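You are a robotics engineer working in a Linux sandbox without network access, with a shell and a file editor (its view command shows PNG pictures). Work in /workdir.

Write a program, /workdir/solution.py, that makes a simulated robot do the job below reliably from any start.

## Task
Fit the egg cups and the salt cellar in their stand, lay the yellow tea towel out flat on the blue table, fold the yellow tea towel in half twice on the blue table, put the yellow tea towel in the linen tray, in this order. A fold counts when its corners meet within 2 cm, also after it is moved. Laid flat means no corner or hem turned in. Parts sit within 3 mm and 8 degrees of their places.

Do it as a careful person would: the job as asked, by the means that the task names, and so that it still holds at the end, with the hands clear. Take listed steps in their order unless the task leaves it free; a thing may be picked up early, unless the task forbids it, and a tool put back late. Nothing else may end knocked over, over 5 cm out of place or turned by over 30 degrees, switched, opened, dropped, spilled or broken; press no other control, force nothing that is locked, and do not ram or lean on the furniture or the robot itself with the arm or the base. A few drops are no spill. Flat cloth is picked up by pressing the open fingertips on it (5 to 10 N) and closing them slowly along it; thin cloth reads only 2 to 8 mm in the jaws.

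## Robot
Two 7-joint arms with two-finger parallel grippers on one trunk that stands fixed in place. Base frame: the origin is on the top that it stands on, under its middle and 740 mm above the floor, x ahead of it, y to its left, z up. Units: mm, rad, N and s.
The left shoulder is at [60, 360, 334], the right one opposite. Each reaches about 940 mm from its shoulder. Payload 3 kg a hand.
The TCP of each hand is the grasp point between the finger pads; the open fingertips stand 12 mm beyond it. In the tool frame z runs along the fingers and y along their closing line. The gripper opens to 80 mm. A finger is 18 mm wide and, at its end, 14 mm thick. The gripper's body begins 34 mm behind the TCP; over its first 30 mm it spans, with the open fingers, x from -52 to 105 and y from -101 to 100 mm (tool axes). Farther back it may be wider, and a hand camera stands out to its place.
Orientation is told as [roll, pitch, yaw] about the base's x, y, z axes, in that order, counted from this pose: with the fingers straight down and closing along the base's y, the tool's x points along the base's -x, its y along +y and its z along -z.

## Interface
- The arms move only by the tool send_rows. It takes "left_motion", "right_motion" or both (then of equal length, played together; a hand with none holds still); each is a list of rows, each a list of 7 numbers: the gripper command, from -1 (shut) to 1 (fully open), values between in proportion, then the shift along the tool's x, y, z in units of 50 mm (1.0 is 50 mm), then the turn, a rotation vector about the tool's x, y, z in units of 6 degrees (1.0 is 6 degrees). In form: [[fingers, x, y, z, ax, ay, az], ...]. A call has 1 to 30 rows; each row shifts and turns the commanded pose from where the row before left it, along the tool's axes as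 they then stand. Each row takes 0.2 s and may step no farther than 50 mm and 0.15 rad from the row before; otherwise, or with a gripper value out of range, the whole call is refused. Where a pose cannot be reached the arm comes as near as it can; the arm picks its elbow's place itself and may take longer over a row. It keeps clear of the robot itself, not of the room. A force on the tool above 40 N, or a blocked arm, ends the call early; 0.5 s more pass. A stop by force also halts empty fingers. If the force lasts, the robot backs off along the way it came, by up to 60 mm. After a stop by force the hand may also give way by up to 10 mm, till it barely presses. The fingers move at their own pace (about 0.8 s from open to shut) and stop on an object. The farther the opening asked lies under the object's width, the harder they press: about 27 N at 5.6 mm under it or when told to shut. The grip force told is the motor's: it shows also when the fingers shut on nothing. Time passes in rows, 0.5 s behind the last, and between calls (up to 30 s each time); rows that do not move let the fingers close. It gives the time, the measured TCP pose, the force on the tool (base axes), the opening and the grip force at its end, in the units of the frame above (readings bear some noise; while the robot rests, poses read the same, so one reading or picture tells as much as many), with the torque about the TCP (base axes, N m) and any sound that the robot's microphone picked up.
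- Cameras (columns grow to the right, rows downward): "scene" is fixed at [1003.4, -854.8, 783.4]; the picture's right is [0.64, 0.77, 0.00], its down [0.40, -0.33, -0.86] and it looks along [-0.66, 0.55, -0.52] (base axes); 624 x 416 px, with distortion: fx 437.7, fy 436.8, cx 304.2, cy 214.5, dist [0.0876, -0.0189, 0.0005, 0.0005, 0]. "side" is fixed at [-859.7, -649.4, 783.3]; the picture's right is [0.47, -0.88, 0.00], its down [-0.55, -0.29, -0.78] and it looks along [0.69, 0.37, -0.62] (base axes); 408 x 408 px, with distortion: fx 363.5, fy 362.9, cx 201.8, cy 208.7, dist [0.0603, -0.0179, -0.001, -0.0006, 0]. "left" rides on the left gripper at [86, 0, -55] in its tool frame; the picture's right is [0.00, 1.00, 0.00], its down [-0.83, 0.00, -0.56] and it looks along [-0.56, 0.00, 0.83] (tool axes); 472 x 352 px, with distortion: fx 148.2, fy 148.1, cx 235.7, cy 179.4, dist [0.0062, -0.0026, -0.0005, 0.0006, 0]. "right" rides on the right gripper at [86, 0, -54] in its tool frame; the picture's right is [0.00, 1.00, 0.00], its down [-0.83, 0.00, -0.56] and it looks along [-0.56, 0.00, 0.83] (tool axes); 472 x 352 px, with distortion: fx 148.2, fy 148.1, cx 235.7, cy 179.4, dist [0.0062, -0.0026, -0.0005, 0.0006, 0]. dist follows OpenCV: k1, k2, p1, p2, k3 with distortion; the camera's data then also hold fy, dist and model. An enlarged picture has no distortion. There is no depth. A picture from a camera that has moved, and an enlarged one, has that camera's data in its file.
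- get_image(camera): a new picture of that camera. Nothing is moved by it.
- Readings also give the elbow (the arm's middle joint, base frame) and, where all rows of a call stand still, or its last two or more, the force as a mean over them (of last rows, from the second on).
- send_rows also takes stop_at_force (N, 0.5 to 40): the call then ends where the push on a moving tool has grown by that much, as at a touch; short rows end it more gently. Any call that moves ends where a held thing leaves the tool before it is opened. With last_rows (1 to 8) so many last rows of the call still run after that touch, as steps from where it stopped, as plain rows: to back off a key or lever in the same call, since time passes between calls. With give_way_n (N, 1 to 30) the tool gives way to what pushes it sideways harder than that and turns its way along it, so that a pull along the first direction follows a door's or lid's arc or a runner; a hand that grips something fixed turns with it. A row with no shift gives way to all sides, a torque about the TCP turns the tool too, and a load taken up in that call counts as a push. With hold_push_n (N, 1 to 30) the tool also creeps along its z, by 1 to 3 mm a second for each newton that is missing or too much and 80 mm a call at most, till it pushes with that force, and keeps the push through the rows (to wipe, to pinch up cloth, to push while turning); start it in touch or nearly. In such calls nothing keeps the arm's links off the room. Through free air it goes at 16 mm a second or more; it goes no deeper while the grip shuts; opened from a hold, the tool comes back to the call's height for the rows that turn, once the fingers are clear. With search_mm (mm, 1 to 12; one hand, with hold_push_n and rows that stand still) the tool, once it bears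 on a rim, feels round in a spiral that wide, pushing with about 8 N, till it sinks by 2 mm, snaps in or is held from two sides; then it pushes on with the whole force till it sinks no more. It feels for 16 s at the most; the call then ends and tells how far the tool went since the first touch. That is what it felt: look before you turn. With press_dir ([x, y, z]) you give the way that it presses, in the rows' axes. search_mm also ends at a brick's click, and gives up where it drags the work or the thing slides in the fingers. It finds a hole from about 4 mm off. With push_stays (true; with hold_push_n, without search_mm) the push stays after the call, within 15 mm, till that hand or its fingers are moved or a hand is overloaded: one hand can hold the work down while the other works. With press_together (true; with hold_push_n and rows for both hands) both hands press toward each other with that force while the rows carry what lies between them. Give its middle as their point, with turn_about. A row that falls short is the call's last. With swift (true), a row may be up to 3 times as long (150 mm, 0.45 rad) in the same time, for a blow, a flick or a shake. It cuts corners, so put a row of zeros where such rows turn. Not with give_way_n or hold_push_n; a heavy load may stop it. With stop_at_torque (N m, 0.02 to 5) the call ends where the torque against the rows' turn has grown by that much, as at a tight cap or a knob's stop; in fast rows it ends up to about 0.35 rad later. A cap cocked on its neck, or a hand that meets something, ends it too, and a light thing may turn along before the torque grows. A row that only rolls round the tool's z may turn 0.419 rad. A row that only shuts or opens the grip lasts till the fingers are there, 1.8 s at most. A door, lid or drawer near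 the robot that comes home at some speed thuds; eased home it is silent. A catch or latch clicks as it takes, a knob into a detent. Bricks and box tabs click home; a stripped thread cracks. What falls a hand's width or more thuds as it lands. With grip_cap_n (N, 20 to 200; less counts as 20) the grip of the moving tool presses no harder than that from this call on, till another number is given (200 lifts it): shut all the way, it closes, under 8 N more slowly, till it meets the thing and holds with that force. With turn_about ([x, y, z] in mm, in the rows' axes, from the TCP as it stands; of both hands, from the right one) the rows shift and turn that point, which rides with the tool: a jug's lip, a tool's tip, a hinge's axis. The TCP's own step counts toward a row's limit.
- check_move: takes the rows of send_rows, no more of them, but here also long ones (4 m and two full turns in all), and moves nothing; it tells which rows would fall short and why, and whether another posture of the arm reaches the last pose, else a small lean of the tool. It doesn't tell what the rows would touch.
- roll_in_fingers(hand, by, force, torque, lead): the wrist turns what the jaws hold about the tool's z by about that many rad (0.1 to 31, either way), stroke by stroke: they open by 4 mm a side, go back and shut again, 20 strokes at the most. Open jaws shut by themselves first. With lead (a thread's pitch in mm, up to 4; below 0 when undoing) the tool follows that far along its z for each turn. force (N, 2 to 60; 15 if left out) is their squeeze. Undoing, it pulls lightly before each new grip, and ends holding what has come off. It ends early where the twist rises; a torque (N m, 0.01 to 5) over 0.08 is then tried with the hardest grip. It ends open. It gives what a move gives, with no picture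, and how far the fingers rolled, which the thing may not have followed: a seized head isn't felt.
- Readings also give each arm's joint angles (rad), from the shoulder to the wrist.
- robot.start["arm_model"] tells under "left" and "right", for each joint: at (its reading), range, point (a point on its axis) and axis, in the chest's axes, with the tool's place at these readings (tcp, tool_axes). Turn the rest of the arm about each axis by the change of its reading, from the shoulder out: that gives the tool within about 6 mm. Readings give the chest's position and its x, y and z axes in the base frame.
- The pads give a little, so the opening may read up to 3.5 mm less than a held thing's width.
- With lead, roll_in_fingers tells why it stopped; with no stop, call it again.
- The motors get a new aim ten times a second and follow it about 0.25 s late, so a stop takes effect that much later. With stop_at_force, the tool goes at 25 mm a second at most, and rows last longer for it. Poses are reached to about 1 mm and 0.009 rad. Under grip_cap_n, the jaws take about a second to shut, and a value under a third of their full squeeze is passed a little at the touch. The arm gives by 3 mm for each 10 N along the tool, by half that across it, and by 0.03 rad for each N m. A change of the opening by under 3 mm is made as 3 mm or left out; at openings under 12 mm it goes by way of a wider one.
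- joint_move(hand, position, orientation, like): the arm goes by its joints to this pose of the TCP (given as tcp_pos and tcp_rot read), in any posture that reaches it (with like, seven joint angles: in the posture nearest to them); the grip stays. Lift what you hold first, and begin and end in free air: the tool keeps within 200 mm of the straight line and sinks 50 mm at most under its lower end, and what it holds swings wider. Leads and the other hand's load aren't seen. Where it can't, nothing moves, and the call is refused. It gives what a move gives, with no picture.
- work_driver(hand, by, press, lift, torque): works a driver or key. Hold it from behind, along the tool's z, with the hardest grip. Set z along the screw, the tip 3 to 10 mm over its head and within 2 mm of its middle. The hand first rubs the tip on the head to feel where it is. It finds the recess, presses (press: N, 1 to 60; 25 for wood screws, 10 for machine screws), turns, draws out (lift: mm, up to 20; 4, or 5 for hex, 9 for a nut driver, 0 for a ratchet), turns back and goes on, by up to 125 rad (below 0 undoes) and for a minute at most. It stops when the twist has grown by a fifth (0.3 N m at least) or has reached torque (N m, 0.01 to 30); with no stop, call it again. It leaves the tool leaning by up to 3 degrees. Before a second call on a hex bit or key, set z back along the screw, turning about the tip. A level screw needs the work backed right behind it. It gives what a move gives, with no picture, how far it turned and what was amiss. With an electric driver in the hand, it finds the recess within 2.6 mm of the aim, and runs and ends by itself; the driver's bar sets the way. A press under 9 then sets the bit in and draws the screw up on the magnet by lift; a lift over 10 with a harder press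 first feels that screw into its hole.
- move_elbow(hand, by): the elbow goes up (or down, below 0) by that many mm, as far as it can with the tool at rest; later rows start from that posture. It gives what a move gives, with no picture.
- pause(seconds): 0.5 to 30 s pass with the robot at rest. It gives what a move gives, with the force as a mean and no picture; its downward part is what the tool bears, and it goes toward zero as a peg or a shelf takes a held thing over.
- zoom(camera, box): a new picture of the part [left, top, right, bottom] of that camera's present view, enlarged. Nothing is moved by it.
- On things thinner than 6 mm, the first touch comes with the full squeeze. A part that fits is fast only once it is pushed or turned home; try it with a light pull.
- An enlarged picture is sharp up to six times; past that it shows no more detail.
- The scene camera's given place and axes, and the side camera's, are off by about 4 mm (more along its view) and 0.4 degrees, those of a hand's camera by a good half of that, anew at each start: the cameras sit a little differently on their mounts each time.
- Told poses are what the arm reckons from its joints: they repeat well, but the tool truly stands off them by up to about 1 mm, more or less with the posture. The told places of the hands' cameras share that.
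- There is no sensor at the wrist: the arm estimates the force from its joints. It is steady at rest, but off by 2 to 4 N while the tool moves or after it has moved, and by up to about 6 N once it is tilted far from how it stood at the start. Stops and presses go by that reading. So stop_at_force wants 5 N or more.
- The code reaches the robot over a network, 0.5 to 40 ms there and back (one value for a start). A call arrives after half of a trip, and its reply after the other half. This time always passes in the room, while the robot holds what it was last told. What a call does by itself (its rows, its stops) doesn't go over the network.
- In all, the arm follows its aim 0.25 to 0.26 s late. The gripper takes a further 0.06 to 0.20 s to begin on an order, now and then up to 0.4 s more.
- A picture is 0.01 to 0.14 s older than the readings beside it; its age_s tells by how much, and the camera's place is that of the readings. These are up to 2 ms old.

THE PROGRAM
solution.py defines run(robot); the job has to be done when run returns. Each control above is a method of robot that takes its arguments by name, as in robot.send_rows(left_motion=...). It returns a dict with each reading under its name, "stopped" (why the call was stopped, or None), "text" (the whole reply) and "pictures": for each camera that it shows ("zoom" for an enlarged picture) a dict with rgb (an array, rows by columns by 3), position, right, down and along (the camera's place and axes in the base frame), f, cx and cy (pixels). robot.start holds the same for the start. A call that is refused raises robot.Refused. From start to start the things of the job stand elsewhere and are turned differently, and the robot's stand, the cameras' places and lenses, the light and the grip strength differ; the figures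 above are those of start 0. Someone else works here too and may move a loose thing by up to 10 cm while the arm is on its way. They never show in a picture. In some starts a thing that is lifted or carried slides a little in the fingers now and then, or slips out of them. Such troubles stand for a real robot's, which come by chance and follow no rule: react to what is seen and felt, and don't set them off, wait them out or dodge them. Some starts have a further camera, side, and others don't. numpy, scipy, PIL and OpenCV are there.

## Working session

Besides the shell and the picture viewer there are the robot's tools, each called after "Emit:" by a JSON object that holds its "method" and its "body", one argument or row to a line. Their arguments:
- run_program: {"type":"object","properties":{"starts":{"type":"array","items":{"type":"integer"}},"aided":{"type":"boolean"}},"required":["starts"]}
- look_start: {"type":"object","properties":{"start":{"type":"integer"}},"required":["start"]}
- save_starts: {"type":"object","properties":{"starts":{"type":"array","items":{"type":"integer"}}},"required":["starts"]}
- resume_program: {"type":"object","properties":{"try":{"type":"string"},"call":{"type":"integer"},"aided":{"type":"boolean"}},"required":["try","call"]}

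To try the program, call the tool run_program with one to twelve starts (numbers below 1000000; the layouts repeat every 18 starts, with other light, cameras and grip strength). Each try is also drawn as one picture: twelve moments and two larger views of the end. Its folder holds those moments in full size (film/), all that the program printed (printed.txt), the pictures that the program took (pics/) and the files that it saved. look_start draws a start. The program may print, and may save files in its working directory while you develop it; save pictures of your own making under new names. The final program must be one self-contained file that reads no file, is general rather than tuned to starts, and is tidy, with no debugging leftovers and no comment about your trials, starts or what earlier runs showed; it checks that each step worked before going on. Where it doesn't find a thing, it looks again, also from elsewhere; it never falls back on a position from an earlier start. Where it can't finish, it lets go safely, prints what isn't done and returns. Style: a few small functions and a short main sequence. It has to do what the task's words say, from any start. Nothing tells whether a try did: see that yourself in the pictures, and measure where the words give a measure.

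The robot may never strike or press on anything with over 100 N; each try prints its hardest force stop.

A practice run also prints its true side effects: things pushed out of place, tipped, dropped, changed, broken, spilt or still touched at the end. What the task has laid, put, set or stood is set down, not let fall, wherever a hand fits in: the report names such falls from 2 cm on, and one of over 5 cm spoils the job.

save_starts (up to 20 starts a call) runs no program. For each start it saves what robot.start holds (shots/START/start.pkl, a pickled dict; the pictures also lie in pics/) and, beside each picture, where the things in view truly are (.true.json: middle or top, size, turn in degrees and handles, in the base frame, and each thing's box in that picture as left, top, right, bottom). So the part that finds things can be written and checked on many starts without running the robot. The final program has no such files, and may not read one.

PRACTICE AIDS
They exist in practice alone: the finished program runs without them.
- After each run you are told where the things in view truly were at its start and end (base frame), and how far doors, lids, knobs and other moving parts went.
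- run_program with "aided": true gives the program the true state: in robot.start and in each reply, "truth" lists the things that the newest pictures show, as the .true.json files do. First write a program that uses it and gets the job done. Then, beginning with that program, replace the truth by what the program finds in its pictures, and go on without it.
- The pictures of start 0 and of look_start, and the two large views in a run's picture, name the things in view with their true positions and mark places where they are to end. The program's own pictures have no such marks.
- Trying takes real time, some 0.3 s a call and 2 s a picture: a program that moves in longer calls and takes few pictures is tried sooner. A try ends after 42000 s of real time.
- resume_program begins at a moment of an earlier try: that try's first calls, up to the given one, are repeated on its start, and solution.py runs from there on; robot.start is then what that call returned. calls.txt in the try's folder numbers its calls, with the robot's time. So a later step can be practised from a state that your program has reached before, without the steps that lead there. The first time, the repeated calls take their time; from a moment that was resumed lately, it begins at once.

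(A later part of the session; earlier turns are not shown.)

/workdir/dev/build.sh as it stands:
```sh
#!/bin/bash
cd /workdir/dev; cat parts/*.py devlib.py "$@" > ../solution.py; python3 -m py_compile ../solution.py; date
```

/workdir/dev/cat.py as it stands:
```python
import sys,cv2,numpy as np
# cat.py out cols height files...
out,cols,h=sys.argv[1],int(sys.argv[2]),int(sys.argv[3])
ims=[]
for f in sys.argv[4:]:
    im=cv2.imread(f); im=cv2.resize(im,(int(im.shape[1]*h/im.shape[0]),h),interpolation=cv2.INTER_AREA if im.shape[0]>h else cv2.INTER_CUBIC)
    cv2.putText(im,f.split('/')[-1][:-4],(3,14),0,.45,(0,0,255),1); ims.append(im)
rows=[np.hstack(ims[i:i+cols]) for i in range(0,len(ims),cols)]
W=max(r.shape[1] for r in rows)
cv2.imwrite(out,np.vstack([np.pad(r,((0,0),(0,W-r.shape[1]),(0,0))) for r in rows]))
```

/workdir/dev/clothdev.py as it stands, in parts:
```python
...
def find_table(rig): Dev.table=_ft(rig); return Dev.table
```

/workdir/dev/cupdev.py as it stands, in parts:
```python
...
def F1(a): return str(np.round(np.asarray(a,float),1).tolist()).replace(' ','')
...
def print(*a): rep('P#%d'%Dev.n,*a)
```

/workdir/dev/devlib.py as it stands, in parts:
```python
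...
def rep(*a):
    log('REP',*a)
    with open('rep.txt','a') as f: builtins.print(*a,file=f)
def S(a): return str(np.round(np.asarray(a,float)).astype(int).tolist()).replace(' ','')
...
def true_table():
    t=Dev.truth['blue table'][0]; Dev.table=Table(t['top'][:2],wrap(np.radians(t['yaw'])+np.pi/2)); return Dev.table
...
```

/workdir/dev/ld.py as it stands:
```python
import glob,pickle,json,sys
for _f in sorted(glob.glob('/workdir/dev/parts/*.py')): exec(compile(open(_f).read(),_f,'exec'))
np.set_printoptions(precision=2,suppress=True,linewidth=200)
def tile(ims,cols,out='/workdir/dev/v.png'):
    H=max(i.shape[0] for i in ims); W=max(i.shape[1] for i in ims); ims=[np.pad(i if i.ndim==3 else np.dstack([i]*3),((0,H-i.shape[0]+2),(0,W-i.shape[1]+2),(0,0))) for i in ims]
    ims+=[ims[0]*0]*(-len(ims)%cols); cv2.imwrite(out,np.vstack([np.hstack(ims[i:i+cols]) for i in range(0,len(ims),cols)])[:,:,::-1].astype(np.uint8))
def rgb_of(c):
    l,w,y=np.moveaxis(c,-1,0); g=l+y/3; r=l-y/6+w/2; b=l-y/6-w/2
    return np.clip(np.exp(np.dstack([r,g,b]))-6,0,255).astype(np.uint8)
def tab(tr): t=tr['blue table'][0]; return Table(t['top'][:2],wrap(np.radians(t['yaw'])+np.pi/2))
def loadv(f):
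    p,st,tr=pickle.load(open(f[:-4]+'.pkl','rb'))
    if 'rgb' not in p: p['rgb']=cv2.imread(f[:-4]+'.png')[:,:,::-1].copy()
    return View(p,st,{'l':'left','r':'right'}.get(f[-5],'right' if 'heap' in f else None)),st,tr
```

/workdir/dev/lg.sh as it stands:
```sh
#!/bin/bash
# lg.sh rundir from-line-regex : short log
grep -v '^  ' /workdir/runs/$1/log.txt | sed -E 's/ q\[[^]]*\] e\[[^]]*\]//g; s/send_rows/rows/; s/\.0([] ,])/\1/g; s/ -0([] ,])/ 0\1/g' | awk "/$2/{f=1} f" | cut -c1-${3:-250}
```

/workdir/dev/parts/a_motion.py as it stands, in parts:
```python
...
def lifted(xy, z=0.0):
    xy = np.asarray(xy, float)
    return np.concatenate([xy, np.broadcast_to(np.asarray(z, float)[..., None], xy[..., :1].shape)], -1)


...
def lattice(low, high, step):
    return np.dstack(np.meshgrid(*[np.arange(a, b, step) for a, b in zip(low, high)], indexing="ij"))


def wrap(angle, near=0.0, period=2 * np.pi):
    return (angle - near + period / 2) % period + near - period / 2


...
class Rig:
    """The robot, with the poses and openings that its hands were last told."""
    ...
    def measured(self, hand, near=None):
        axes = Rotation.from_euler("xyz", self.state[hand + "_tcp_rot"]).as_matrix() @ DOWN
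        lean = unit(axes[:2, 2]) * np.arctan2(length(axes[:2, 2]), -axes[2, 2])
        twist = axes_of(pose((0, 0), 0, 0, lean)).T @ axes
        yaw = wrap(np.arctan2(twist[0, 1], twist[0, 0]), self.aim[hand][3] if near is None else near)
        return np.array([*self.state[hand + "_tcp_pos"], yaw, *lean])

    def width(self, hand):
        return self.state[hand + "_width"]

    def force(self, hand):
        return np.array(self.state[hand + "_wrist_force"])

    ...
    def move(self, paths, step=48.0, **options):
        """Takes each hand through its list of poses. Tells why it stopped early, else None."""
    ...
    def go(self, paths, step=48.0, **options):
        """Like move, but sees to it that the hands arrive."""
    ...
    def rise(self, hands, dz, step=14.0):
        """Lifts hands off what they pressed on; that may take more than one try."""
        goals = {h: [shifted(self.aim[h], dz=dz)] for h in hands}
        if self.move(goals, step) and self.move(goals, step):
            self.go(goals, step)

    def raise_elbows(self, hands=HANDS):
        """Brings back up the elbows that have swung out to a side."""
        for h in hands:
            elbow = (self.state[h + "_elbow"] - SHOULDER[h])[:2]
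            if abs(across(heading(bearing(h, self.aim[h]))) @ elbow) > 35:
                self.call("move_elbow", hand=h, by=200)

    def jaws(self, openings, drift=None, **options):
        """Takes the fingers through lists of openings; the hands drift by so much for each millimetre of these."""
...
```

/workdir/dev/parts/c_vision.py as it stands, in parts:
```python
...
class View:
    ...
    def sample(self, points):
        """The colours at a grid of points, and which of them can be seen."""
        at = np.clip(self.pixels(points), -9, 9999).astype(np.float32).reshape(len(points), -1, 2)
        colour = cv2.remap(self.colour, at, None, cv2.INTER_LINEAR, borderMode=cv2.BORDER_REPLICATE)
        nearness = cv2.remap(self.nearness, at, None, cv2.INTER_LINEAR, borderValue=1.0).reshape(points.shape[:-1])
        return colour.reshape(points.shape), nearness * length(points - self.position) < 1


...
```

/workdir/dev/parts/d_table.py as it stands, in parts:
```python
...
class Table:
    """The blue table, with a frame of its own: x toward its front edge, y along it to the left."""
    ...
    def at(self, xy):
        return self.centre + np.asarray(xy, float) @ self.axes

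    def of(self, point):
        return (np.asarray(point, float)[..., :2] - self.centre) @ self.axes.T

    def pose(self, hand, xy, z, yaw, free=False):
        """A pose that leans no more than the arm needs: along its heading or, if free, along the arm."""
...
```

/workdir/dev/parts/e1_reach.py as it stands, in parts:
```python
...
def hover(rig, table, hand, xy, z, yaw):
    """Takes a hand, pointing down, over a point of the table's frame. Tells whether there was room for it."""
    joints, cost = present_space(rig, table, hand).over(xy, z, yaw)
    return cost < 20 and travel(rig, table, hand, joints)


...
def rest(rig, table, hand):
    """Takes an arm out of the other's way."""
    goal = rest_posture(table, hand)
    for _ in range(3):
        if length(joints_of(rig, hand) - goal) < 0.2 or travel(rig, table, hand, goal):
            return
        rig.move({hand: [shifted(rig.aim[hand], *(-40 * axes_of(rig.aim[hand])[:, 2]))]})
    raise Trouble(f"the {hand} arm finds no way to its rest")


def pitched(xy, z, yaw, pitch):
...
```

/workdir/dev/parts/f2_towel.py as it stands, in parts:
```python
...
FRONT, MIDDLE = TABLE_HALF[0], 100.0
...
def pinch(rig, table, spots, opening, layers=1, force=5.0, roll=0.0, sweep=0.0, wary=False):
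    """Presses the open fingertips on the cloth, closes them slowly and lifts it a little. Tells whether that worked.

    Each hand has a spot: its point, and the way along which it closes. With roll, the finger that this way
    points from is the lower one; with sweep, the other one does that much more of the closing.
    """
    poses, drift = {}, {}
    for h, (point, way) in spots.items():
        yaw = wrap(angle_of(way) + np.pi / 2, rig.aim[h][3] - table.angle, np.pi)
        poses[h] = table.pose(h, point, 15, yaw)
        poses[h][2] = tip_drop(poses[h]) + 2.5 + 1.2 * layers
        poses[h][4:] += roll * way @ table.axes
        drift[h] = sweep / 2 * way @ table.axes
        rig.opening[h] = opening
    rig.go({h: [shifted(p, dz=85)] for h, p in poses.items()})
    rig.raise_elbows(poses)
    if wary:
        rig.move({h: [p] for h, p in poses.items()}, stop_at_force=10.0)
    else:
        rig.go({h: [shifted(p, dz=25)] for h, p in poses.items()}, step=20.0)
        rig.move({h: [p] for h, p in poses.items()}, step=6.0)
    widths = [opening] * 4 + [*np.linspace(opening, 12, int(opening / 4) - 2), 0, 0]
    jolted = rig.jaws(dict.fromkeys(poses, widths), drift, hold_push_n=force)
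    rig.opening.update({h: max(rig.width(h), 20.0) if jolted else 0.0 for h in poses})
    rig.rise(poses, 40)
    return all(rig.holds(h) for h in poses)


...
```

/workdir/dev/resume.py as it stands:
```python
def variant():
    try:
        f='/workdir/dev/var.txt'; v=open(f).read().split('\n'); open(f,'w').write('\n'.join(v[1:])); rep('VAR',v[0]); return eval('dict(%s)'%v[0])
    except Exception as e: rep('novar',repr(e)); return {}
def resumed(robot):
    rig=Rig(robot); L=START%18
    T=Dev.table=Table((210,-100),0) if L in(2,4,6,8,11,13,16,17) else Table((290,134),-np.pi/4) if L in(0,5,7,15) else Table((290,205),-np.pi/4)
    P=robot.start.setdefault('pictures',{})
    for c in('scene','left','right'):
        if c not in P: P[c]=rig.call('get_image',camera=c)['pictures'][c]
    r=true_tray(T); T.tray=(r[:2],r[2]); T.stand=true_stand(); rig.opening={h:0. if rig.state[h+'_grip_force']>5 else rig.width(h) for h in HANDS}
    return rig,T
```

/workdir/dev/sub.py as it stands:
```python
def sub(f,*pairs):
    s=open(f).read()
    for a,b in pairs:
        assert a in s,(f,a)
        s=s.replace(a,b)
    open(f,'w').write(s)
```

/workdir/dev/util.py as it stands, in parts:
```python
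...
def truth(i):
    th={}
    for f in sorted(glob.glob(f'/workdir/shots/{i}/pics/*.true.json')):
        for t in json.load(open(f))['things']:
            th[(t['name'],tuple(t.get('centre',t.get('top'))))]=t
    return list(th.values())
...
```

View /workdir/dev/v.png

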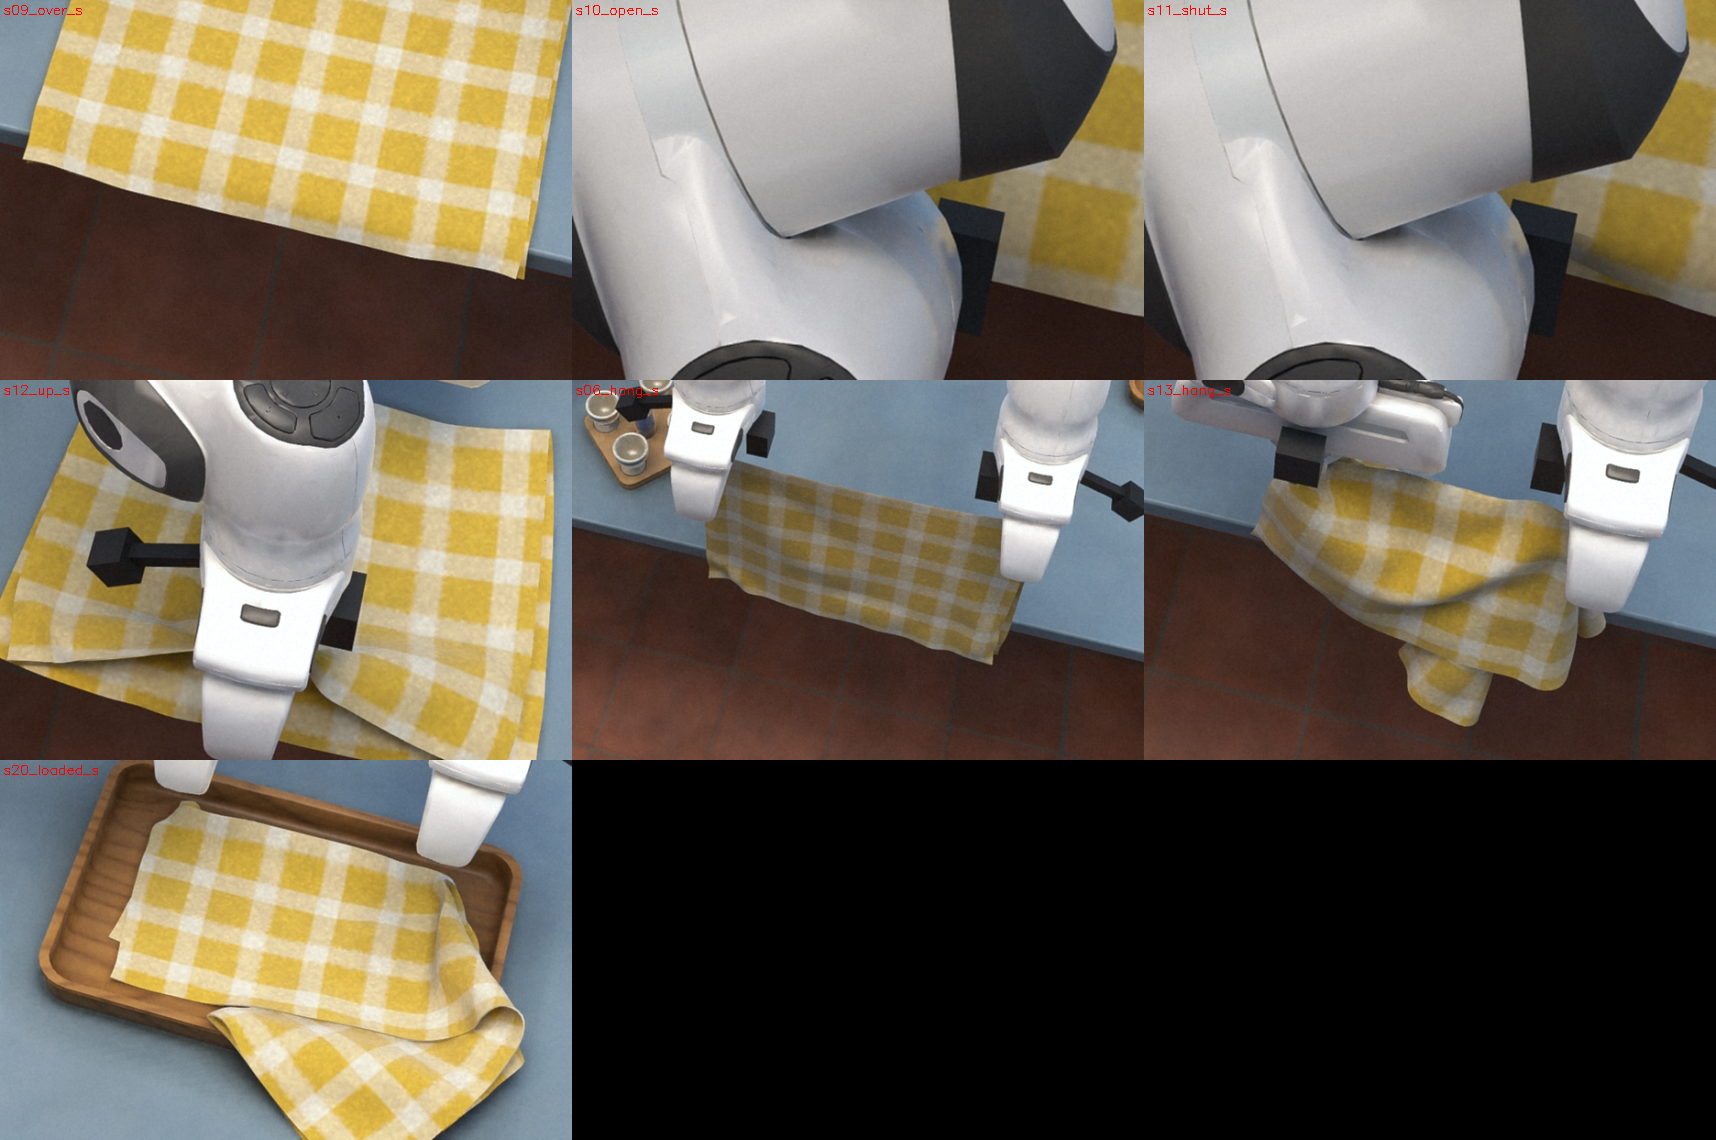

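```bash
cd /workdir/dev; ./lg.sh 034_start115 '^#26' 330 | head -8; cp ../runs/034_start115/s*_under_r.png v.png
```

```text
#26 rows t 544.1 r [441.4 14.8 50.7 90.2 -46 -0.3] F[-1,1,2] w79.9/0.1 
#27 move_elbo t 545 r [441.2 14.4 50.4 90.2 -45.7 -0.3] F[-2,0,2] w79.9/0 
#28 rows t 547.1 r [360.5 14 -2.4 90.2 -45.7 -0.3] F[-2,0,2] w79.9/0 
#29 s10_under_r
#30 rows t 549.1 r [360.4 13.1 8.1 90 -46.7 -0.5] F[-2,1,-3] w79.9/0.1 stopped in row 6 (right hand): the force on the tool passed its limit at 54 N (the reading
REP !54 N  #30 under
Traceback (most recent call last):
<run_path>.Trouble: stopped in row 6 (right hand): the force on the tool passed its limit at 54 N (the readings are from after the stop); the commanded pose is now the measured one
```

View /workdir/dev/v.png

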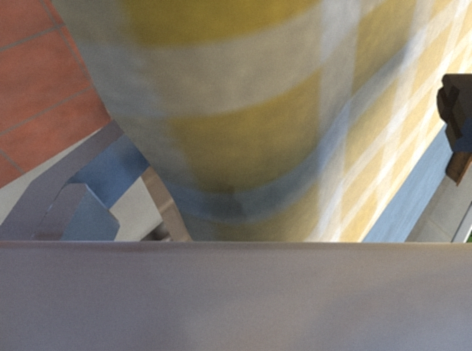

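```bash
cd /workdir/dev; python3 - <<'E'
import util
for i in (7,2,1):
    print([t for t in util.truth(i) if t['name']=='blue table'])
E
grep -h -A2 "^#30" ../runs/034_start115/log.txt | head -1 | cut -c1-260; python3 - <<'E'
import sys; sys.argv=['x']
exec(open('/workdir/dev/ld.py').read())
R='/workdir/runs/034_start115/'; T=Table((290,134),-np.pi/4)
for f,ys in(('s07__l.png',(230,260,300,340)),('s08__r.png',(-185,-200,-215))):
    V,st,tr=loadv(R+f)
    for y in ys:
        g=lattice((355,y-5),(400,y+5),.5); c,s=V.sample(lifted(T.at(g))); w=c[...,1].mean(1); print(f,y,355+.5*np.argmax(np.diff(w))+.25, np.round(V.position[2]), T.of(V.position).round())
E
```

```text
[{'name': 'blue table', 'top': [290.0, 134.0, 0.0], 'size': [1250.0, 750.0], 'yaw': -135.0}]
[{'name': 'blue table', 'top': [210.0, -100.0, 0.0], 'size': [1250.0, 750.0], 'yaw': -90.0}]
[{'name': 'blue table', 'top': [290.0, 205.0, 0.0], 'size': [1250.0, 750.0], 'yaw': -135.0}]
#30 send_rows t 549.1 r [360.4 13.1 8.1 90.0 -46.7 -0.5] F[-2,1,-3] w79.9/0.1 q[0.17,0.81,0.11,1.8,0.68,1.12,-1.01] e[340,-302,492] stopped in row 6 (right hand): the force on the tool passed its limit at 54 N (the reading
s07__l.png 230 378.25 354.0 [189. 319.]
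s07__l.png 260 378.25 354.0 [189. 319.]
s07__l.png 300 378.25 354.0 [189. 319.]
s07__l.png 340 378.25 354.0 [189. 319.]
s08__r.png -185 377.25 366.0 [ 191. -272.]
s08__r.png -200 376.75 366.0 [ 191. -272.]
s08__r.png -215 376.75 366.0 [ 191. -272.]
```

```bash
cd /workdir/dev; cat > e28.py <<'E'
@guarded
def run(robot):
    rig=Rig(robot); E=find_table(rig); T=true_table(); rep('table err',F1(T.of(E.at((FRONT,20)))-[FRONT,20]),F1(np.degrees(E.angle-T.angle)))
    rest(rig,T,'left'); hover(rig,T,'right',(330,20),250,np.pi/2); y=20.
    yaw=wrap(np.pi/2+T.angle,rig.aim['right'][3])
    for phi,w in((.8,80.),(.5,80.)):
        def Q(x,z): return pose(T.at((FRONT+x+12*np.sin(phi)-w/2*np.cos(phi),y)),z+12*np.cos(phi)+w/2*np.sin(phi),yaw,-phi*T.axes[0])
        rig.go({'right':[Q(60,60)]}); rig.raise_elbows(['right']); out=[]
        for z in(-3,-10,-20,-30,-40)[:5 if phi>.6 else 3]:
            rig.go({'right':[Q(22,z)]},step=20.); why=rig.move({'right':[Q(-15,z)]},step=2.,stop_at_force=6.); m=rig.measured('right')
            out.append((z,round(T.of(m)[0]-T.of(Q(0,z))[0],1),S(rig.force('right')[:2]@T.axes.T))); rig.go({'right':[Q(22,z)]},step=20.)
        rep(phi,out)
E
./build.sh cupdev.py clothdev.py resume.py e28.py
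```

```text
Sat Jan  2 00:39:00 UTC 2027
```

Emit:
{"method": "run_program", "body": {
  "starts": [7,2],
  "aided": true
}}

```text
start 7: the program ran to its end; ended at 50 s after 29 calls; force stops 0; side effects: none; picture: runs/035_start7/film.png
truly, at the start (base frame, mm): egg cup stand middle [238.0, -251.0, 8.0], turned -89.0 degrees; banded egg cup middle [-16.0, -155.0, 26.0], turned 48.0 degrees; banded egg cup middle [132.0, -134.0, 26.0], turned 50.0 degrees; banded egg cup middle [337.0, -92.0, 26.0], turned -60.0 degrees; banded egg cup middle [78.0, -209.0, 26.0], turned -65.0 degrees; blue salt cellar middle [414.0, -118.0, 35.0], turned 86.0 degrees; yellow tea towel middle [-417.0, -422.0, 23.0], its own corners [[-261.0, -449.0, 1.0], [-377.0, -443.0, 1.0], [-454.0, -329.0, 24.0], [-500.0, -543.0, 1.0]], 25% lying open; blue table top [290.0, 134.0, 0.0], turned -135.0 degrees; linen tray inside top [625.0, 361.0, 5.0], turned -117.0 degrees
truly, at the end (base frame, mm): egg cup stand middle [238.0, -251.0, 8.0], turned -89.0 degrees; banded egg cup middle [-16.0, -155.0, 26.0], turned 48.0 degrees; banded egg cup middle [132.0, -134.0, 26.0], turned 50.0 degrees; banded egg cup middle [337.0, -92.0, 26.0], turned -60.0 degrees; banded egg cup middle [78.0, -209.0, 26.0], turned -65.0 degrees; blue salt cellar middle [414.0, -118.0, 35.0], turned 86.0 degrees; yellow tea towel middle [-417.0, -422.0, 23.0], its own corners [[-261.0, -449.0, 1.0], [-377.0, -443.0, 1.0], [-454.0, -329.0, 24.0], [-500.0, -543.0, 1.0]], 25% lying open; blue table top [290.0, 134.0, 0.0], turned -135.0 degrees; linen tray inside top [625.0, 361.0, 5.0], turned -117.0 degrees; linen tray middle [625.0, 361.0, 15.0], turned 63.0 degrees

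start 2: the program ran to its end; ended at 49 s after 30 calls; force stops 0; side effects: none; picture: runs/035_start2/film.png
truly, at the start (base frame, mm): egg cup stand middle [474.0, -502.0, 8.0], turned 95.0 degrees; banded egg cup middle [326.0, -532.0, 26.0], turned 41.0 degrees; banded egg cup middle [531.0, -319.0, 26.0], turned 13.0 degrees; banded egg cup middle [199.0, -373.0, 26.0], turned -37.0 degrees; banded egg cup middle [390.0, -382.0, 26.0], turned -21.0 degrees; blue salt cellar middle [168.0, -447.0, 35.0], turned 1.0 degrees; yellow tea towel middle [144.0, -906.0, 22.0], its own corners [[250.0, -788.0, 1.0], [199.0, -888.0, 1.0], [-10.0, -908.0, 1.0], [239.0, -1020.0, 1.0]], 25% lying open; blue table top [210.0, -100.0, 0.0], turned -90.0 degrees; linen tray inside top [361.0, 365.0, 5.0], turned -89.0 degrees; plastic plant pot middle [-85.0, -910.0, 60.0], turned -90.0 degrees; succulent middle [-85.0, -570.0, 53.0], turned 160.0 degrees
truly, at the end (base frame, mm): egg cup stand middle [474.0, -502.0, 8.0], turned 95.0 degrees; banded egg cup middle [326.0, -532.0, 26.0], turned 41.0 degrees; banded egg cup middle [531.0, -319.0, 26.0], turned 13.0 degrees; banded egg cup middle [199.0, -373.0, 26.0], turned -37.0 degrees; banded egg cup middle [390.0, -382.0, 26.0], turned -21.0 degrees; blue salt cellar middle [168.0, -447.0, 35.0], turned 1.0 degrees; yellow tea towel middle [144.0, -906.0, 22.0], its own corners [[250.0, -788.0, 1.0], [199.0, -888.0, 1.0], [-10.0, -908.0, 1.0], [239.0, -1020.0, 1.0]], 25% lying open; blue table top [210.0, -100.0, 0.0], turned -90.0 degrees; linen tray inside top [361.0, 365.0, 5.0], turned -89.0 degrees; linen tray middle [361.0, 365.0, 15.0], turned 91.0 degrees
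```

```bash
cd /workdir/dev; cat ../runs/035_start*/rep.txt | sed 's/np.float64//g'
```

```text
table err [0.8,-4.7] 0.2
0.8 [(-3, (5.6), '[4,0]'), (-10, (5.7), '[2,2]'), (-20, (6.0), '[4,0]'), (-30, (1.9), '[1,1]'), (-40, (-15.4), '[2,1]')]
0.5 [(-3, (5.8), '[2,1]'), (-10, (6.0), '[1,-2]'), (-20, (6.0), '[2,-2]')]
table err [0.8,7.3] -0.1
0.8 [(-3, (5.2), '[1,2]'), (-10, (5.0), '[0,2]'), (-20, (5.1), '[1,2]'), (-30, (1.3), '[1,1]'), (-40, (-16.1), '[0,2]')]
0.5 [(-3, (5.1), '[1,1]'), (-10, (5.1), '[1,1]'), (-20, (4.9), '[1,0]')]
```

```bash
cd /workdir/dev; ./build.sh cupdev.py clothdev.py resume.py e27.py; printf 'f1=1,tray=1,over=33,qx=10\n' > var.txt
```

```text
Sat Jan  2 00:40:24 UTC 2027
```

Emit:
{"method": "resume_program", "body": {
  "try": "029_start115",
  "call": 309,
  "aided": true
}}

```text
start 115: the program ran to its end; ended at 517 s after 11 calls; force stops 1, the hardest at 48 N; side effects: none; picture: runs/036_start115/film.png
truly, at the start (base frame, mm): egg cup stand middle [238.0, -251.0, 8.0], turned -89.0 degrees; banded egg cup middle [-16.0, -155.0, 26.0], turned 48.0 degrees; banded egg cup middle [132.0, -134.0, 26.0], turned 50.0 degrees; banded egg cup middle [337.0, -92.0, 26.0], turned -60.0 degrees; banded egg cup middle [78.0, -209.0, 26.0], turned -65.0 degrees; blue salt cellar middle [414.0, -118.0, 35.0], turned 86.0 degrees; yellow tea towel middle [-417.0, -422.0, 23.0], its own corners [[-261.0, -449.0, 1.0], [-377.0, -443.0, 1.0], [-454.0, -329.0, 24.0], [-500.0, -543.0, 1.0]], 25% lying open; linen tray inside top [625.0, 361.0, 5.0], turned -117.0 degrees
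truly, at the end (base frame, mm): egg cup stand middle [241.0, -248.0, 8.0], turned -89.0 degrees; banded egg cup middle [279.0, -207.0, 34.0], turned 3.0 degrees; banded egg cup middle [202.0, -289.0, 34.0], turned 171.0 degrees; banded egg cup middle [281.0, -288.0, 34.0], turned -150.0 degrees; banded egg cup middle [199.0, -208.0, 34.0], turned -50.0 degrees; blue salt cellar middle [241.0, -248.0, 43.0], turned 116.0 degrees; yellow tea towel middle [505.0, 67.0, 2.0], its own corners [[463.0, -226.0, 1.0], [209.0, 13.0, 1.0], [547.0, 358.0, 5.0], [795.0, 112.0, 3.0]], 93% lying open; blue table top [290.0, 134.0, 0.0], turned -135.0 degrees; linen tray inside top [513.0, 547.0, 5.0], turned -138.0 degrees; linen tray middle [513.0, 547.0, 15.0], turned 42.0 degrees
```

```bash
cd /workdir/dev; cat ../runs/036_start115/rep.txt; python3 cat.py v.png 4 300 $(ls ../runs/036_start115/s*_{under,raised,shut,up}_r.png ../runs/036_start115/s1*_hang_s.png ../runs/036_start115/s*_loaded_s.png)
```

```text
VAR f1=1,tray=1,over=33,qx=10
!48 N  #10 pinch_middle
pinch pinch_middle l23.8 r22.8
EXC #11 AssertionError() ['fold1']ls: cannot access '../runs/036_start115/s*_under_r.png': No such file or directory
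ls: cannot access '../runs/036_start115/s*_raised_r.png': No such file or directory
ls: cannot access '../runs/036_start115/s*_shut_r.png': No such file or directory
ls: cannot access '../runs/036_start115/s*_up_r.png': No such file or directory
ls: cannot access '../runs/036_start115/s1*_hang_s.png': No such file or directory
ls: cannot access '../runs/036_start115/s*_loaded_s.png': No such file or directory
Traceback (most recent call last):
  File "/workdir/dev/cat.py", line 9, in <module>
    W=max(r.shape[1] for r in rows)
ValueError: max() iterable argument is empty
```

View /workdir/dev/v.png

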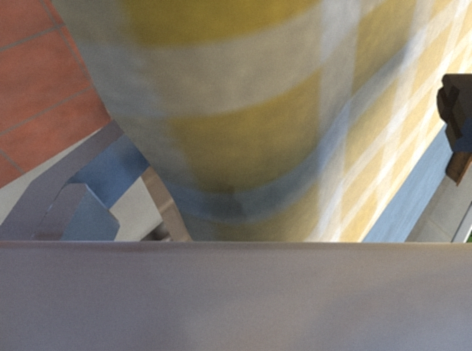

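```bash
cd /workdir/runs; for f in 02[4-9]_start*/log.txt 03*_start*/log.txt; do grep -B1 "its limit" $f | grep -v '^--' | grep -v REP | sed -E 's/ q\[[^]]*\] e\[[^]]*\]//g; s/send_rows //; s/: the force on the tool passed its limit at//; s/\(the reading.*//; s/stopped in //; s/\.0([] ,])/\1/g' | grep -E " N" | sed "s|^|${f%%/*} |" | cut -c1-200; done | tail -n 32; echo; cat 029_start*/rep.txt | grep -c "^pinch"; cat 029_start*/rep.txt | grep "^!" | awk '{print $4}' | sort | uniq -c;  cat 029_start*/rep.txt | grep "^pinch" | awk '{print $2}' | sort | uniq -c
```

```text
024_start66 #12 t 27.3 r [-93.1 -1037.2 118.9 -148 -0.1 0.1] F[2,-1,0] w56.0/0.1 row 3 (right hand) 88 N 
024_start66 <run_path>.Trouble: row 3 (right hand) 88 N 
024_start84 #12 t 30.2 r [-89.9 -1041.6 124 -131.9 -0.2 -0] F[-2,0,-1] w56.0/0 row 3 (right hand) 66 N 
024_start84 <run_path>.Trouble: row 3 (right hand) 66 N 
025_start56 #4 t 238.2 l [50.3 99.6 13.9 -0.3 -0.1 0] F[0,1,1] w57.7/0.2 r [340.3 101 14.3 180 -0 0.1] F[1,0,2] w58.0/0 row 4 (left hand) 70 N 
025_start56 #12 t 273.8 l [50 100.8 14.9 -0.1 -8 0] F[-1,2,0] w54.2/0.1 r [341.1 101 14.9 179.9 7.8 -0.1] F[-1,0,1] w53.9/0.1 row 13 (left hand) 45 N 
025_start56 #16 t 278.3 l [50.5 98.8 13.8 -0.1 0.1 -0] F[-2,2,2] w58.3/0 r [340.6 100.6 14.3 179.9 0.2 0.1] F[-2,-1,1] w58.0/0 row 3 (left hand) 61 N 
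025_start56 #20 t 282.5 l [50.1 99.9 15.2 -0.1 -7.8 0.1] F[-2,2,0] w58.3/0.1 r [340.2 100.5 15 179.9 8.1 -0] F[0,-1,0] w58.0/0.1 row 3 (left hand) 53 N 
025_start56 #24 t 286.4 l [50.8 171.5 15 -0.2 0 0.1] F[-1,0,2] w48.0/0 r [341.2 172.8 14.9 180.2 0.1 0.1] F[0,1,-1] w58.0/0 row 5 (left hand) 68 N 
025_start56 #25 t 286.9 l [51.4 170.6 13.6 -0.2 0 0.1] F[-2,2,6] w57.4/0.2 r [341.1 172.8 14.9 180.2 0.1 0.1] F[0,1,-1] w58.0/0.1 row 1 (left hand) 54 N 
025_start56 <run_path>.Trouble: row 1 (left hand) 54 N 
028_start0 #9 t 25.8 l [319.8 -364.1 28.7 -179.8 0 -0.1] F[-1,1,0] w0.0/0.1 row 4 (left hand) 40 N 
029_start108 #10 t 28.2 l [314.5 -359 28.2 -180 0.2 0] F[0,0,-1] w0.0/0 row 3 (left hand) 40 N 
029_start108 #322 t 487.2 l [358.4 360.2 39.3 -134.4 3.2 7.6] F[-2,0,3] w49.7/0.5 row 5 (left hand) 40 N 
029_start108 #332 t 501.4 l [340.4 354.9 41.1 -111 -1.3 1.2] F[-4,-3,3] w50.0/0 row 5 (left hand) 41 N 
029_start108 #342 t 516.1 l [352.5 353.3 42 -134.8 0.7 3.1] F[-2,-2,4] w50.0/0.1 row 5 (left hand) 52 N 
029_start108 #383 t 589.9 l [28.1 348.5 23.7 -89.8 0.4 -0.3] F[1,0,1] w0.0/32.8 r [29.9 -148.6 23.7 90 0 0] F[1,-1,-2] w3.2/42.3 row 7 (left hand) 60 N 
029_start108 #424 t 664.9 l [110.5 57.2 24.6 -22.7 -0.2 -0.2] F[-2,0,1] w43.6/0 row 5 (left hand) 40 N 
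029_start109 #243 t 399.4 l [332.1 368.6 43.6 -125.6 -0.4 -0.1] F[-1,0,1] w50.0/0 row 3 (left hand) 53 N 
029_start111 #267 t 441.5 l [6.1 359.8 40.6 -14.8 1.2 2.3] F[-3,1,6] w49.6/0 row 4 (left hand) 52 N 
029_start111 #327 t 553.2 l [346.9 389.2 41.6 -102.1 -0.9 5] F[-4,0,5] w50.4/1 row 5 (left hand) 49 N 
029_start111 #328 t 553.9 l [346.4 389.4 41.8 -101.9 -0.9 5] F[0,1,2] w50.4/0.2 row 1 (left hand) 40 N 
029_start111 #337 t 564.6 l [346.1 386.1 41.8 -101.6 -1 3.1] F[-3,0,4] w50.4/0.8 row 5 (left hand) 46 N 
029_start113 #461 t 821 l [-0.1 100.4 14.2 -0.2 0.1 -0] F[2,-1,3] w2.8/7.8 r [313 100.7 13.9 180 -0.2 -0.1] F[1,0,0] w3.2/2.8 row 17 (left hand) 52 N 
029_start114 #280 t 401.8 l [339.7 366.6 42.3 -117.9 -0.3 0] F[0,-1,2] w49.7/0.5 row 3 (left hand) 40 N 
029_start114 #350 t 535.3 l [78 217.1 13.5 -88.3 1.4 0] F[0,0,2] w36.5/0.4 r [85 -39.4 13.7 91.9 1.4 -0.1] F[-1,0,2] w37.0/0.1 row 8 (left hand) 45 N 
029_start115 #215 t 336.8 l [340.3 378.8 42.2 -137.5 1.4 4.2] F[1,-1,4] w50.2/0.3 row 5 (left hand) 44 N 
029_start115 #303 t 497.3 l [26.3 104.7 13.7 -0.9 0.1 -0] F[2,0,8] w48.8/0.1 r [349.5 101.2 13.4 179.7 0.1 -0] F[0,0,1] w48.5/0.1 row 7 (left hand) 49 N 
029_start116 #208 t 291.4 l [349.9 373 42.9 -118.3 0.2 0] F[0,0,3] w50.2/0.1 row 1 (left hand) 40 N 
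034_start115 #30 t 549.1 r [360.4 13.1 8.1 90 -46.7 -0.5] F[-2,1,-3] w79.9/0.1 row 6 (right hand) 54 N 
034_start115 <run_path>.Trouble: row 6 (right hand) 54 N 
036_start115 #10 t 515.7 l [41.5 102.7 14 -0 -0.1 0.1] F[1,-1,4] w23.8/0.1 r [353.8 104.6 13.3 180.4 -0 0.2] F[-1,1,0] w22.8/0.1 row 13 (left hand) 48 N 

85
      1 ease_stand
      1 lay_out
      1 pinch_corners
      2 pinch_middle
     12 pinch_tip
      8 fetch_towel
     20 pinch_corners
      8 pinch_middle
     49 pinch_tip
```

```bash
cd /workdir/runs; grep -E "^#" 025_start56/log.txt | grep send_rows | sed -E 's/send_rows //; s/ r \[.*e\[[^]]*\]//; s/: the force on the tool passed its limit at//; s/\(the reading.*//; s/\.0([] ,])/\1/g' | cut -c1-190 | head -14; for a in 029_start113:461 029_start115:303 036_start115:10 029_start114:350 029_start115:314 029_start111:424 034_start115:10; do grep -E "^#${a#*:} " ${a%:*}/log.txt | sed -E 's/send_rows //; s/stopped.*/STOP/; s/\.0([] ,])/\1/g' | cut -c1-250; done; cat ../dev/e18.py | head -30
```

```text
#1 t 235.2 l [50.6 103.3 25.5 -0.8 -0.1 0] F[-1,0,0] w57.7/0 q[0.95,0.36,0.07,2.65,-0.17,0.14,1.17] e[164,204,601] 
#2 t 236.1 l [49.6 100.3 23.6 -0.3 -0.1 0] F[0,2,2] w57.7/0.1 q[0.96,0.36,0.07,2.64,-0.17,0.14,1.18] e[165,201,600] 
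#3 t 237 l [49.6 100.2 16.3 -0.3 -0.1 0] F[0,1,-1] w57.7/0 q[0.97,0.39,0.06,2.63,-0.17,0.12,1.19] e[168,195,595] 
#4 t 238.2 l [50.3 99.6 13.9 -0.3 -0.1 0] F[0,1,1] w57.7/0.2 q[0.97,0.4,0.06,2.62,-0.17,0.12,1.19] e[169,193,593] stopped in row 4 (left hand) 70 N 
#5 t 238.9 l [49.9 99.9 24 -0.3 -0.1 0] F[0,2,0] w57.7/0 q[0.96,0.36,0.07,2.64,-0.16,0.14,1.18] e[164,202,600] 
#6 t 239.7 l [50 99.9 23.9 0.2 -0.1 -0] F[0,2,0] w57.7/0 q[0.96,0.36,0.07,2.64,-0.16,0.14,1.19] e[164,201,600] 
#7 t 240.6 l [50.1 100 15.6 0.2 -0.1 -0] F[-1,1,-1] w57.7/0 q[0.97,0.39,0.06,2.63,-0.17,0.12,1.19] e[168,194,594] 
#8 t 254.2 l [50 99.6 13.8 0.2 0.2 0] F[-1,4,4] w57.7/0.1 q[0.99,0.4,0.04,2.63,-0.17,0.12,1.2] e[167,192,593] 
#9 t 254.9 l [49.7 100.2 21.9 0.2 0.2 0.1] F[-1,2,0] w58.0/0.1 q[0.98,0.37,0.05,2.64,-0.17,0.13,1.19] e[163,199,599] 
#10 t 255.8 l [49.8 100.4 23.2 -0 -8.1 0.1] F[-3,3,0] w58.0/0.1 q[0.69,0.39,0.31,2.6,-0,0.25,0.98] e[193,219,597] 
#11 t 256.7 l [50.1 100.3 15.2 -0 -8.1 0.1] F[-1,2,-1] w58.0/0.1 q[0.7,0.41,0.29,2.59,-0.01,0.24,0.99] e[197,213,591] 
#12 t 273.8 l [50 100.8 14.9 -0.1 -8 0] F[-1,2,0] w54.2/0.1 q[0.7,0.41,0.29,2.59,-0.01,0.23,0.98] e[197,213,591] stopped in row 13 (left hand) 45 N 
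#13 t 275.1 l [50 100.6 24.2 -0.1 -8 0] F[-1,2,0] w58.3/0.1 q[0.69,0.38,0.31,2.6,0,0.25,0.98] e[192,219,598] 
#14 t 276 l [50.1 99.3 24 -0 0.1 -0.1] F[-2,2,-1] w58.3/0.1 q[0.97,0.37,0.06,2.64,-0.17,0.14,1.19] e[164,201,600] 
#461 t 821 l [-0.1 100.4 14.2 -0.2 0.1 -0] F[2,-1,3] w2.8/7.8 q[0.4,0.33,-0.01,2.82,-0.38,-0.01,-0.01] e[227,290,606] r [313 100.7 13.9 180 -0.2 -0.1] F[1,0,0] w3.2/2.8 q[0.77,0.75,-0.19,1.88,0.26,0.54,-1.96] e[269,-181,510] STOP
#303 t 497.3 l [26.3 104.7 13.7 -0.9 0.1 -0] F[2,0,8] w48.8/0.1 q[0.37,0.35,0.03,2.75,-0.34,0.03,-0.07] e[234,290,602] r [349.5 101.2 13.4 179.7 0.1 -0] F[0,0,1] w48.5/0.1 q[0.55,0.77,-0.02,1.82,0.03,0.55,-1.85] e[299,-216,504] STOP
#10 t 515.7 l [41.5 102.7 14 -0 -0.1 0.1] F[1,-1,4] w23.8/0.1 q[0.3,0.37,0.09,2.71,-0.47,0.07,0.07] e[240,295,599] r [353.8 104.6 13.3 180.4 -0 0.2] F[-1,1,0] w22.8/0.1 q[0.54,0.77,-0.02,1.82,0.02,0.55,-1.85] e[300,-219,504] STOP
#350 t 535.3 l [78 217.1 13.5 -88.3 1.4 0] F[0,0,2] w36.5/0.4 q[0.82,0.34,-0.13,2.83,-0.57,-0.05,-0.27] e[192,234,605] r [85 -39.4 13.7 91.9 1.4 -0.1] F[-1,0,2] w37.0/0.1 q[0.8,0.33,-0.19,2.86,-0.63,-0.08,-0.36] e[196,-243,607] STOP
#314 t 520 l [28.1 102.6 14.1 -0.4 0.2 -0] F[2,1,4] w3.0/3.4 q[0.31,0.36,0.06,2.74,-0.49,0.05,0.07] e[238,298,601] r [350.2 102.9 13.2 179.6 -0.2 0.2] F[-1,1,5] w3.0/7 q[0.53,0.77,-0.01,1.82,0.02,0.55,-1.85] e[301,-219,503] 
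#424 t 728.2 l [27.9 122.9 17.8 -1.3 -0.3 -0.1] F[0,1,0] w58.0/0.1 q[0.09,0.33,0.04,2.79,-0.5,0.04,-0.18] e[238,339,607] r [353.6 115.1 15.7 178.7 -0 -0.2] F[1,1,0] w58.0/0.2 q[0.61,0.88,-0,1.59,0.01,0.67,-1.72] e[302,-190,472] 
#10 t 520.5 l [40.6 103.2 14.3 0.4 -0.4 -0] F[1,-1,1] w3.0/5.2 q[0.3,0.37,0.09,2.71,-0.45,0.08,0.06] e[239,296,599] r [352.8 105.8 13.1 180.3 -0 0.1] F[-1,0,5] w3.0/4.1 q[0.53,0.77,-0.01,1.82,0.01,0.55,-1.85] e[301,-219,503] 
def put(rig,T,way,sweep):
    rig.grip(HANDS,22); A=dict(rig.aim)
    if sweep: slide(rig,way,[(50,20)],step=12)
    slide(rig,way,[(0,130)]); return A
@guarded
def run(robot):
    Dev.truth['blue table']=[{'top':[290,205,0],'yaw':-135}]
    rig,T=setup(robot); c=survey(rig,T,'flat'); N,F=sides(c); n,f=[T.at(*(e['left']+e['right'])/2) for e in(N,F)]; b=unit(f-n)
    reach(rig,{'left':[poised('left',T.at(230,30),250,T.yv)],'right':[poised('right',T.at(-20,330),250,T.yv+np.pi)]})
    press_pinch(rig,{'left':(n+b*11,angle_of(b)),'right':(f-b*11,angle_of(-b))},W1,tag='f1'); 
    for h in HANDS: pic(rig,h,'tent1_'+h[0])
    c=tell(T,'tent1'); rep('legs',[int(min(length(np.array(p[:2])-rig.aim[h][:2]) for h in HANDS)) for p in tw()['own_corners']])
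    A=dict(rig.aim); way=-T.u
    slide(rig,way,[(-20,150),(-90,290)]); elbows(rig); scene(rig,T,'f1hang',130,300); tell(T,'f1hang')
    slide(rig,way,[(-100,245),(-50,205),(135,45),(170,22)],frm=A); put(rig,T,way,1); c=survey(rig,T,'f1'); gaps('f1'); scene(rig,T,'f1',0,260)
    N,F=[c[k].mean(0) for k in(np.argsort(c[:,1])[:2],np.argsort(c[:,1])[2:])]; m=T.at(*(N+F)/2); a=across(unit(T.at(*F)-T.at(*N)))
    press_pinch(rig,{'left':(m-a*14,angle_of(-a)),'right':(m-a*222,angle_of(a))},W2,2,tag='f2')
    for h in HANDS: pic(rig,h,'tent2_'+h[0])
    c=tell(T,'tent2'); rep('legs',[int(length(np.array(p[:2])-rig.aim['left'][:2])) for p in tw()['own_corners']])
    slide(rig,T.v-T.u*.5,[(20,130),(110,220)]); elbows(rig); scene(rig,T,'f2hang',100,260); tell(T,'f2hang'); way=-T.v
    slide(rig,way,[(-10,170),(40,130),(135,45),(170,24)]); A=put(rig,T,way,0); scene(rig,T,'f2',0,260); tell(T,'f2'); gaps('f2')
    for h in HANDS: pic(rig,h,'f2_'+h[0])
    press_pinch(rig,{h:(A[h][:2]+way*2,A[h][3]) for h in HANDS},56,4,tag='loop',high=False)
    slide(rig,T.v,[(20,130),(170,220)]); scene(rig,T,'f3hang',100,260); tell(T,'f3hang')
    slide(rig,way,[(-10,170),(40,130),(135,45),(170,26)]); put(rig,T,way,1); scene(rig,T,'f3',0,260); tell(T,'f3'); gaps('f3')
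```

```bash
cd /workdir/dev; python3 - <<'E'
from sub import sub
sub('parts/f2_towel.py',("""    widths = [opening] * 4 + [*np.linspace(opening, 12, int(opening / 4) - 2), 0, 0]
    jolted = rig.jaws(dict.fromkeys(poses, widths), drift, hold_push_n=force)
    rig.opening.update({h: max(rig.width(h), 20.0) if jolted else 0.0 for h in poses})
    rig.rise(poses, 40)
""","""    for _ in range(3):
        widths = [opening] * 4 + [*np.linspace(opening, 12, int(opening / 4) - 2), 0, 0] if opening > 16 else [0]
        if not rig.jaws(dict.fromkeys(poses, widths), drift, hold_push_n=force):
            break
        opening = min(rig.width(h) for h in poses)
    rig.rise(poses, 40)
"""))
E
./build.sh cupdev.py clothdev.py resume.py e27.py; printf 'f1=1,tray=1,over=33,qx=10\n' > var.txt; cat > mon.sh <<'E'
#!/bin/bash
# mon.sh cols height files... : montage, or a blank picture
rm -f /workdir/dev/v.png; c=$1; h=$2; shift 2; F=$(ls "$@" 2>/dev/null); [ -n "$F" ] && python3 /workdir/dev/cat.py /workdir/dev/v.png $c $h $F
E
chmod +x mon.sh
```

```text
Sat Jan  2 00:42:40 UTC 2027
```

Emit:
{"method": "resume_program", "body": {
  "try": "029_start115",
  "call": 309,
  "aided": true
}}

```text
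start 115: the program ran to its end; ended at 644 s after 79 calls; force stops 2, the hardest at 52 N; side effects: linen tray is still touched; picture: runs/037_start115/film.png
truly, at the start (base frame, mm): egg cup stand middle [238.0, -251.0, 8.0], turned -89.0 degrees; banded egg cup middle [-16.0, -155.0, 26.0], turned 48.0 degrees; banded egg cup middle [132.0, -134.0, 26.0], turned 50.0 degrees; banded egg cup middle [337.0, -92.0, 26.0], turned -60.0 degrees; banded egg cup middle [78.0, -209.0, 26.0], turned -65.0 degrees; blue salt cellar middle [414.0, -118.0, 35.0], turned 86.0 degrees; yellow tea towel middle [-417.0, -422.0, 23.0], its own corners [[-261.0, -449.0, 1.0], [-377.0, -443.0, 1.0], [-454.0, -329.0, 24.0], [-500.0, -543.0, 1.0]], 25% lying open; linen tray inside top [625.0, 361.0, 5.0], turned -117.0 degrees
truly, at the end (base frame, mm): egg cup stand middle [241.0, -248.0, 8.0], turned -89.0 degrees; banded egg cup middle [279.0, -207.0, 34.0], turned 3.0 degrees; banded egg cup middle [202.0, -289.0, 34.0], turned 171.0 degrees; banded egg cup middle [281.0, -288.0, 34.0], turned -150.0 degrees; banded egg cup middle [199.0, -208.0, 34.0], turned -50.0 degrees; blue salt cellar middle [241.0, -248.0, 43.0], turned 116.0 degrees; yellow tea towel middle [404.0, -26.0, 6.0], its own corners [[477.0, -151.0, 3.0], [557.0, -67.0, 1.0], [547.0, -73.0, 7.0], [477.0, -146.0, 1.0]], 27% lying open; blue table top [290.0, 134.0, 0.0], turned -135.0 degrees; linen tray inside top [355.0, 236.0, 5.0], turned -56.0 degrees; linen tray middle [355.0, 236.0, 15.0], turned 124.0 degrees
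```

```bash
cd /workdir/dev; R=../runs/037_start115; cat $R/rep.txt; ./mon.sh 4 300 $R/s*_{raised,shut,up}_r.png $R/s1*_hang_s.png $R/s*_loaded_s.png
```

```text
VAR f1=1,tray=1,over=33,qx=10
!47 N  #10 pinch_middle
pinch pinch_middle l2.6 r2.6
hang [[433,-153,42],[424,195,42],[438,190,45],[438,-156,47]] [2.6, 2.6]
sv #24 0.49 top 7 [10,352,11,349] A0.45 [222,354] mis4 err [247,27,26,249]
GAPS1 [10,11,352,349,347,355] [[397,-160,-16],[399,192,-17],[404,187,-9],[403,-163,-8]]
face 2.6
pinch shut l4.6
hang [[386,-45,106],[433,-30,78],[477,-41,107],[375,-37,97]] [4.0, 2.6]
sv #56 0.28 top 28 [6,113,13,99] A0.29 [195,242] mis18 err [282,260,3,123]
GAPS2 [6,13,113,99,102,110] [[219,-69,3],[329,-40,1],[317,-40,7],[221,-64,1]]
tray #71 [-25,117,79]
sv #75 0.27 top 28 [5,116,13,101] A0.28 [235,204] mis12 err [244,6,116,280]
!52 N  #79 pinch_fold
EXC #79 Trouble('stopped in row 3 (right hand): the force on the tool passed its limit at 52 N (the readings are from after the stop); the commanded pose is n ['g', 'load_tray', 'g', 'pinch_fold', 'g', 'pinch', 'go']
```

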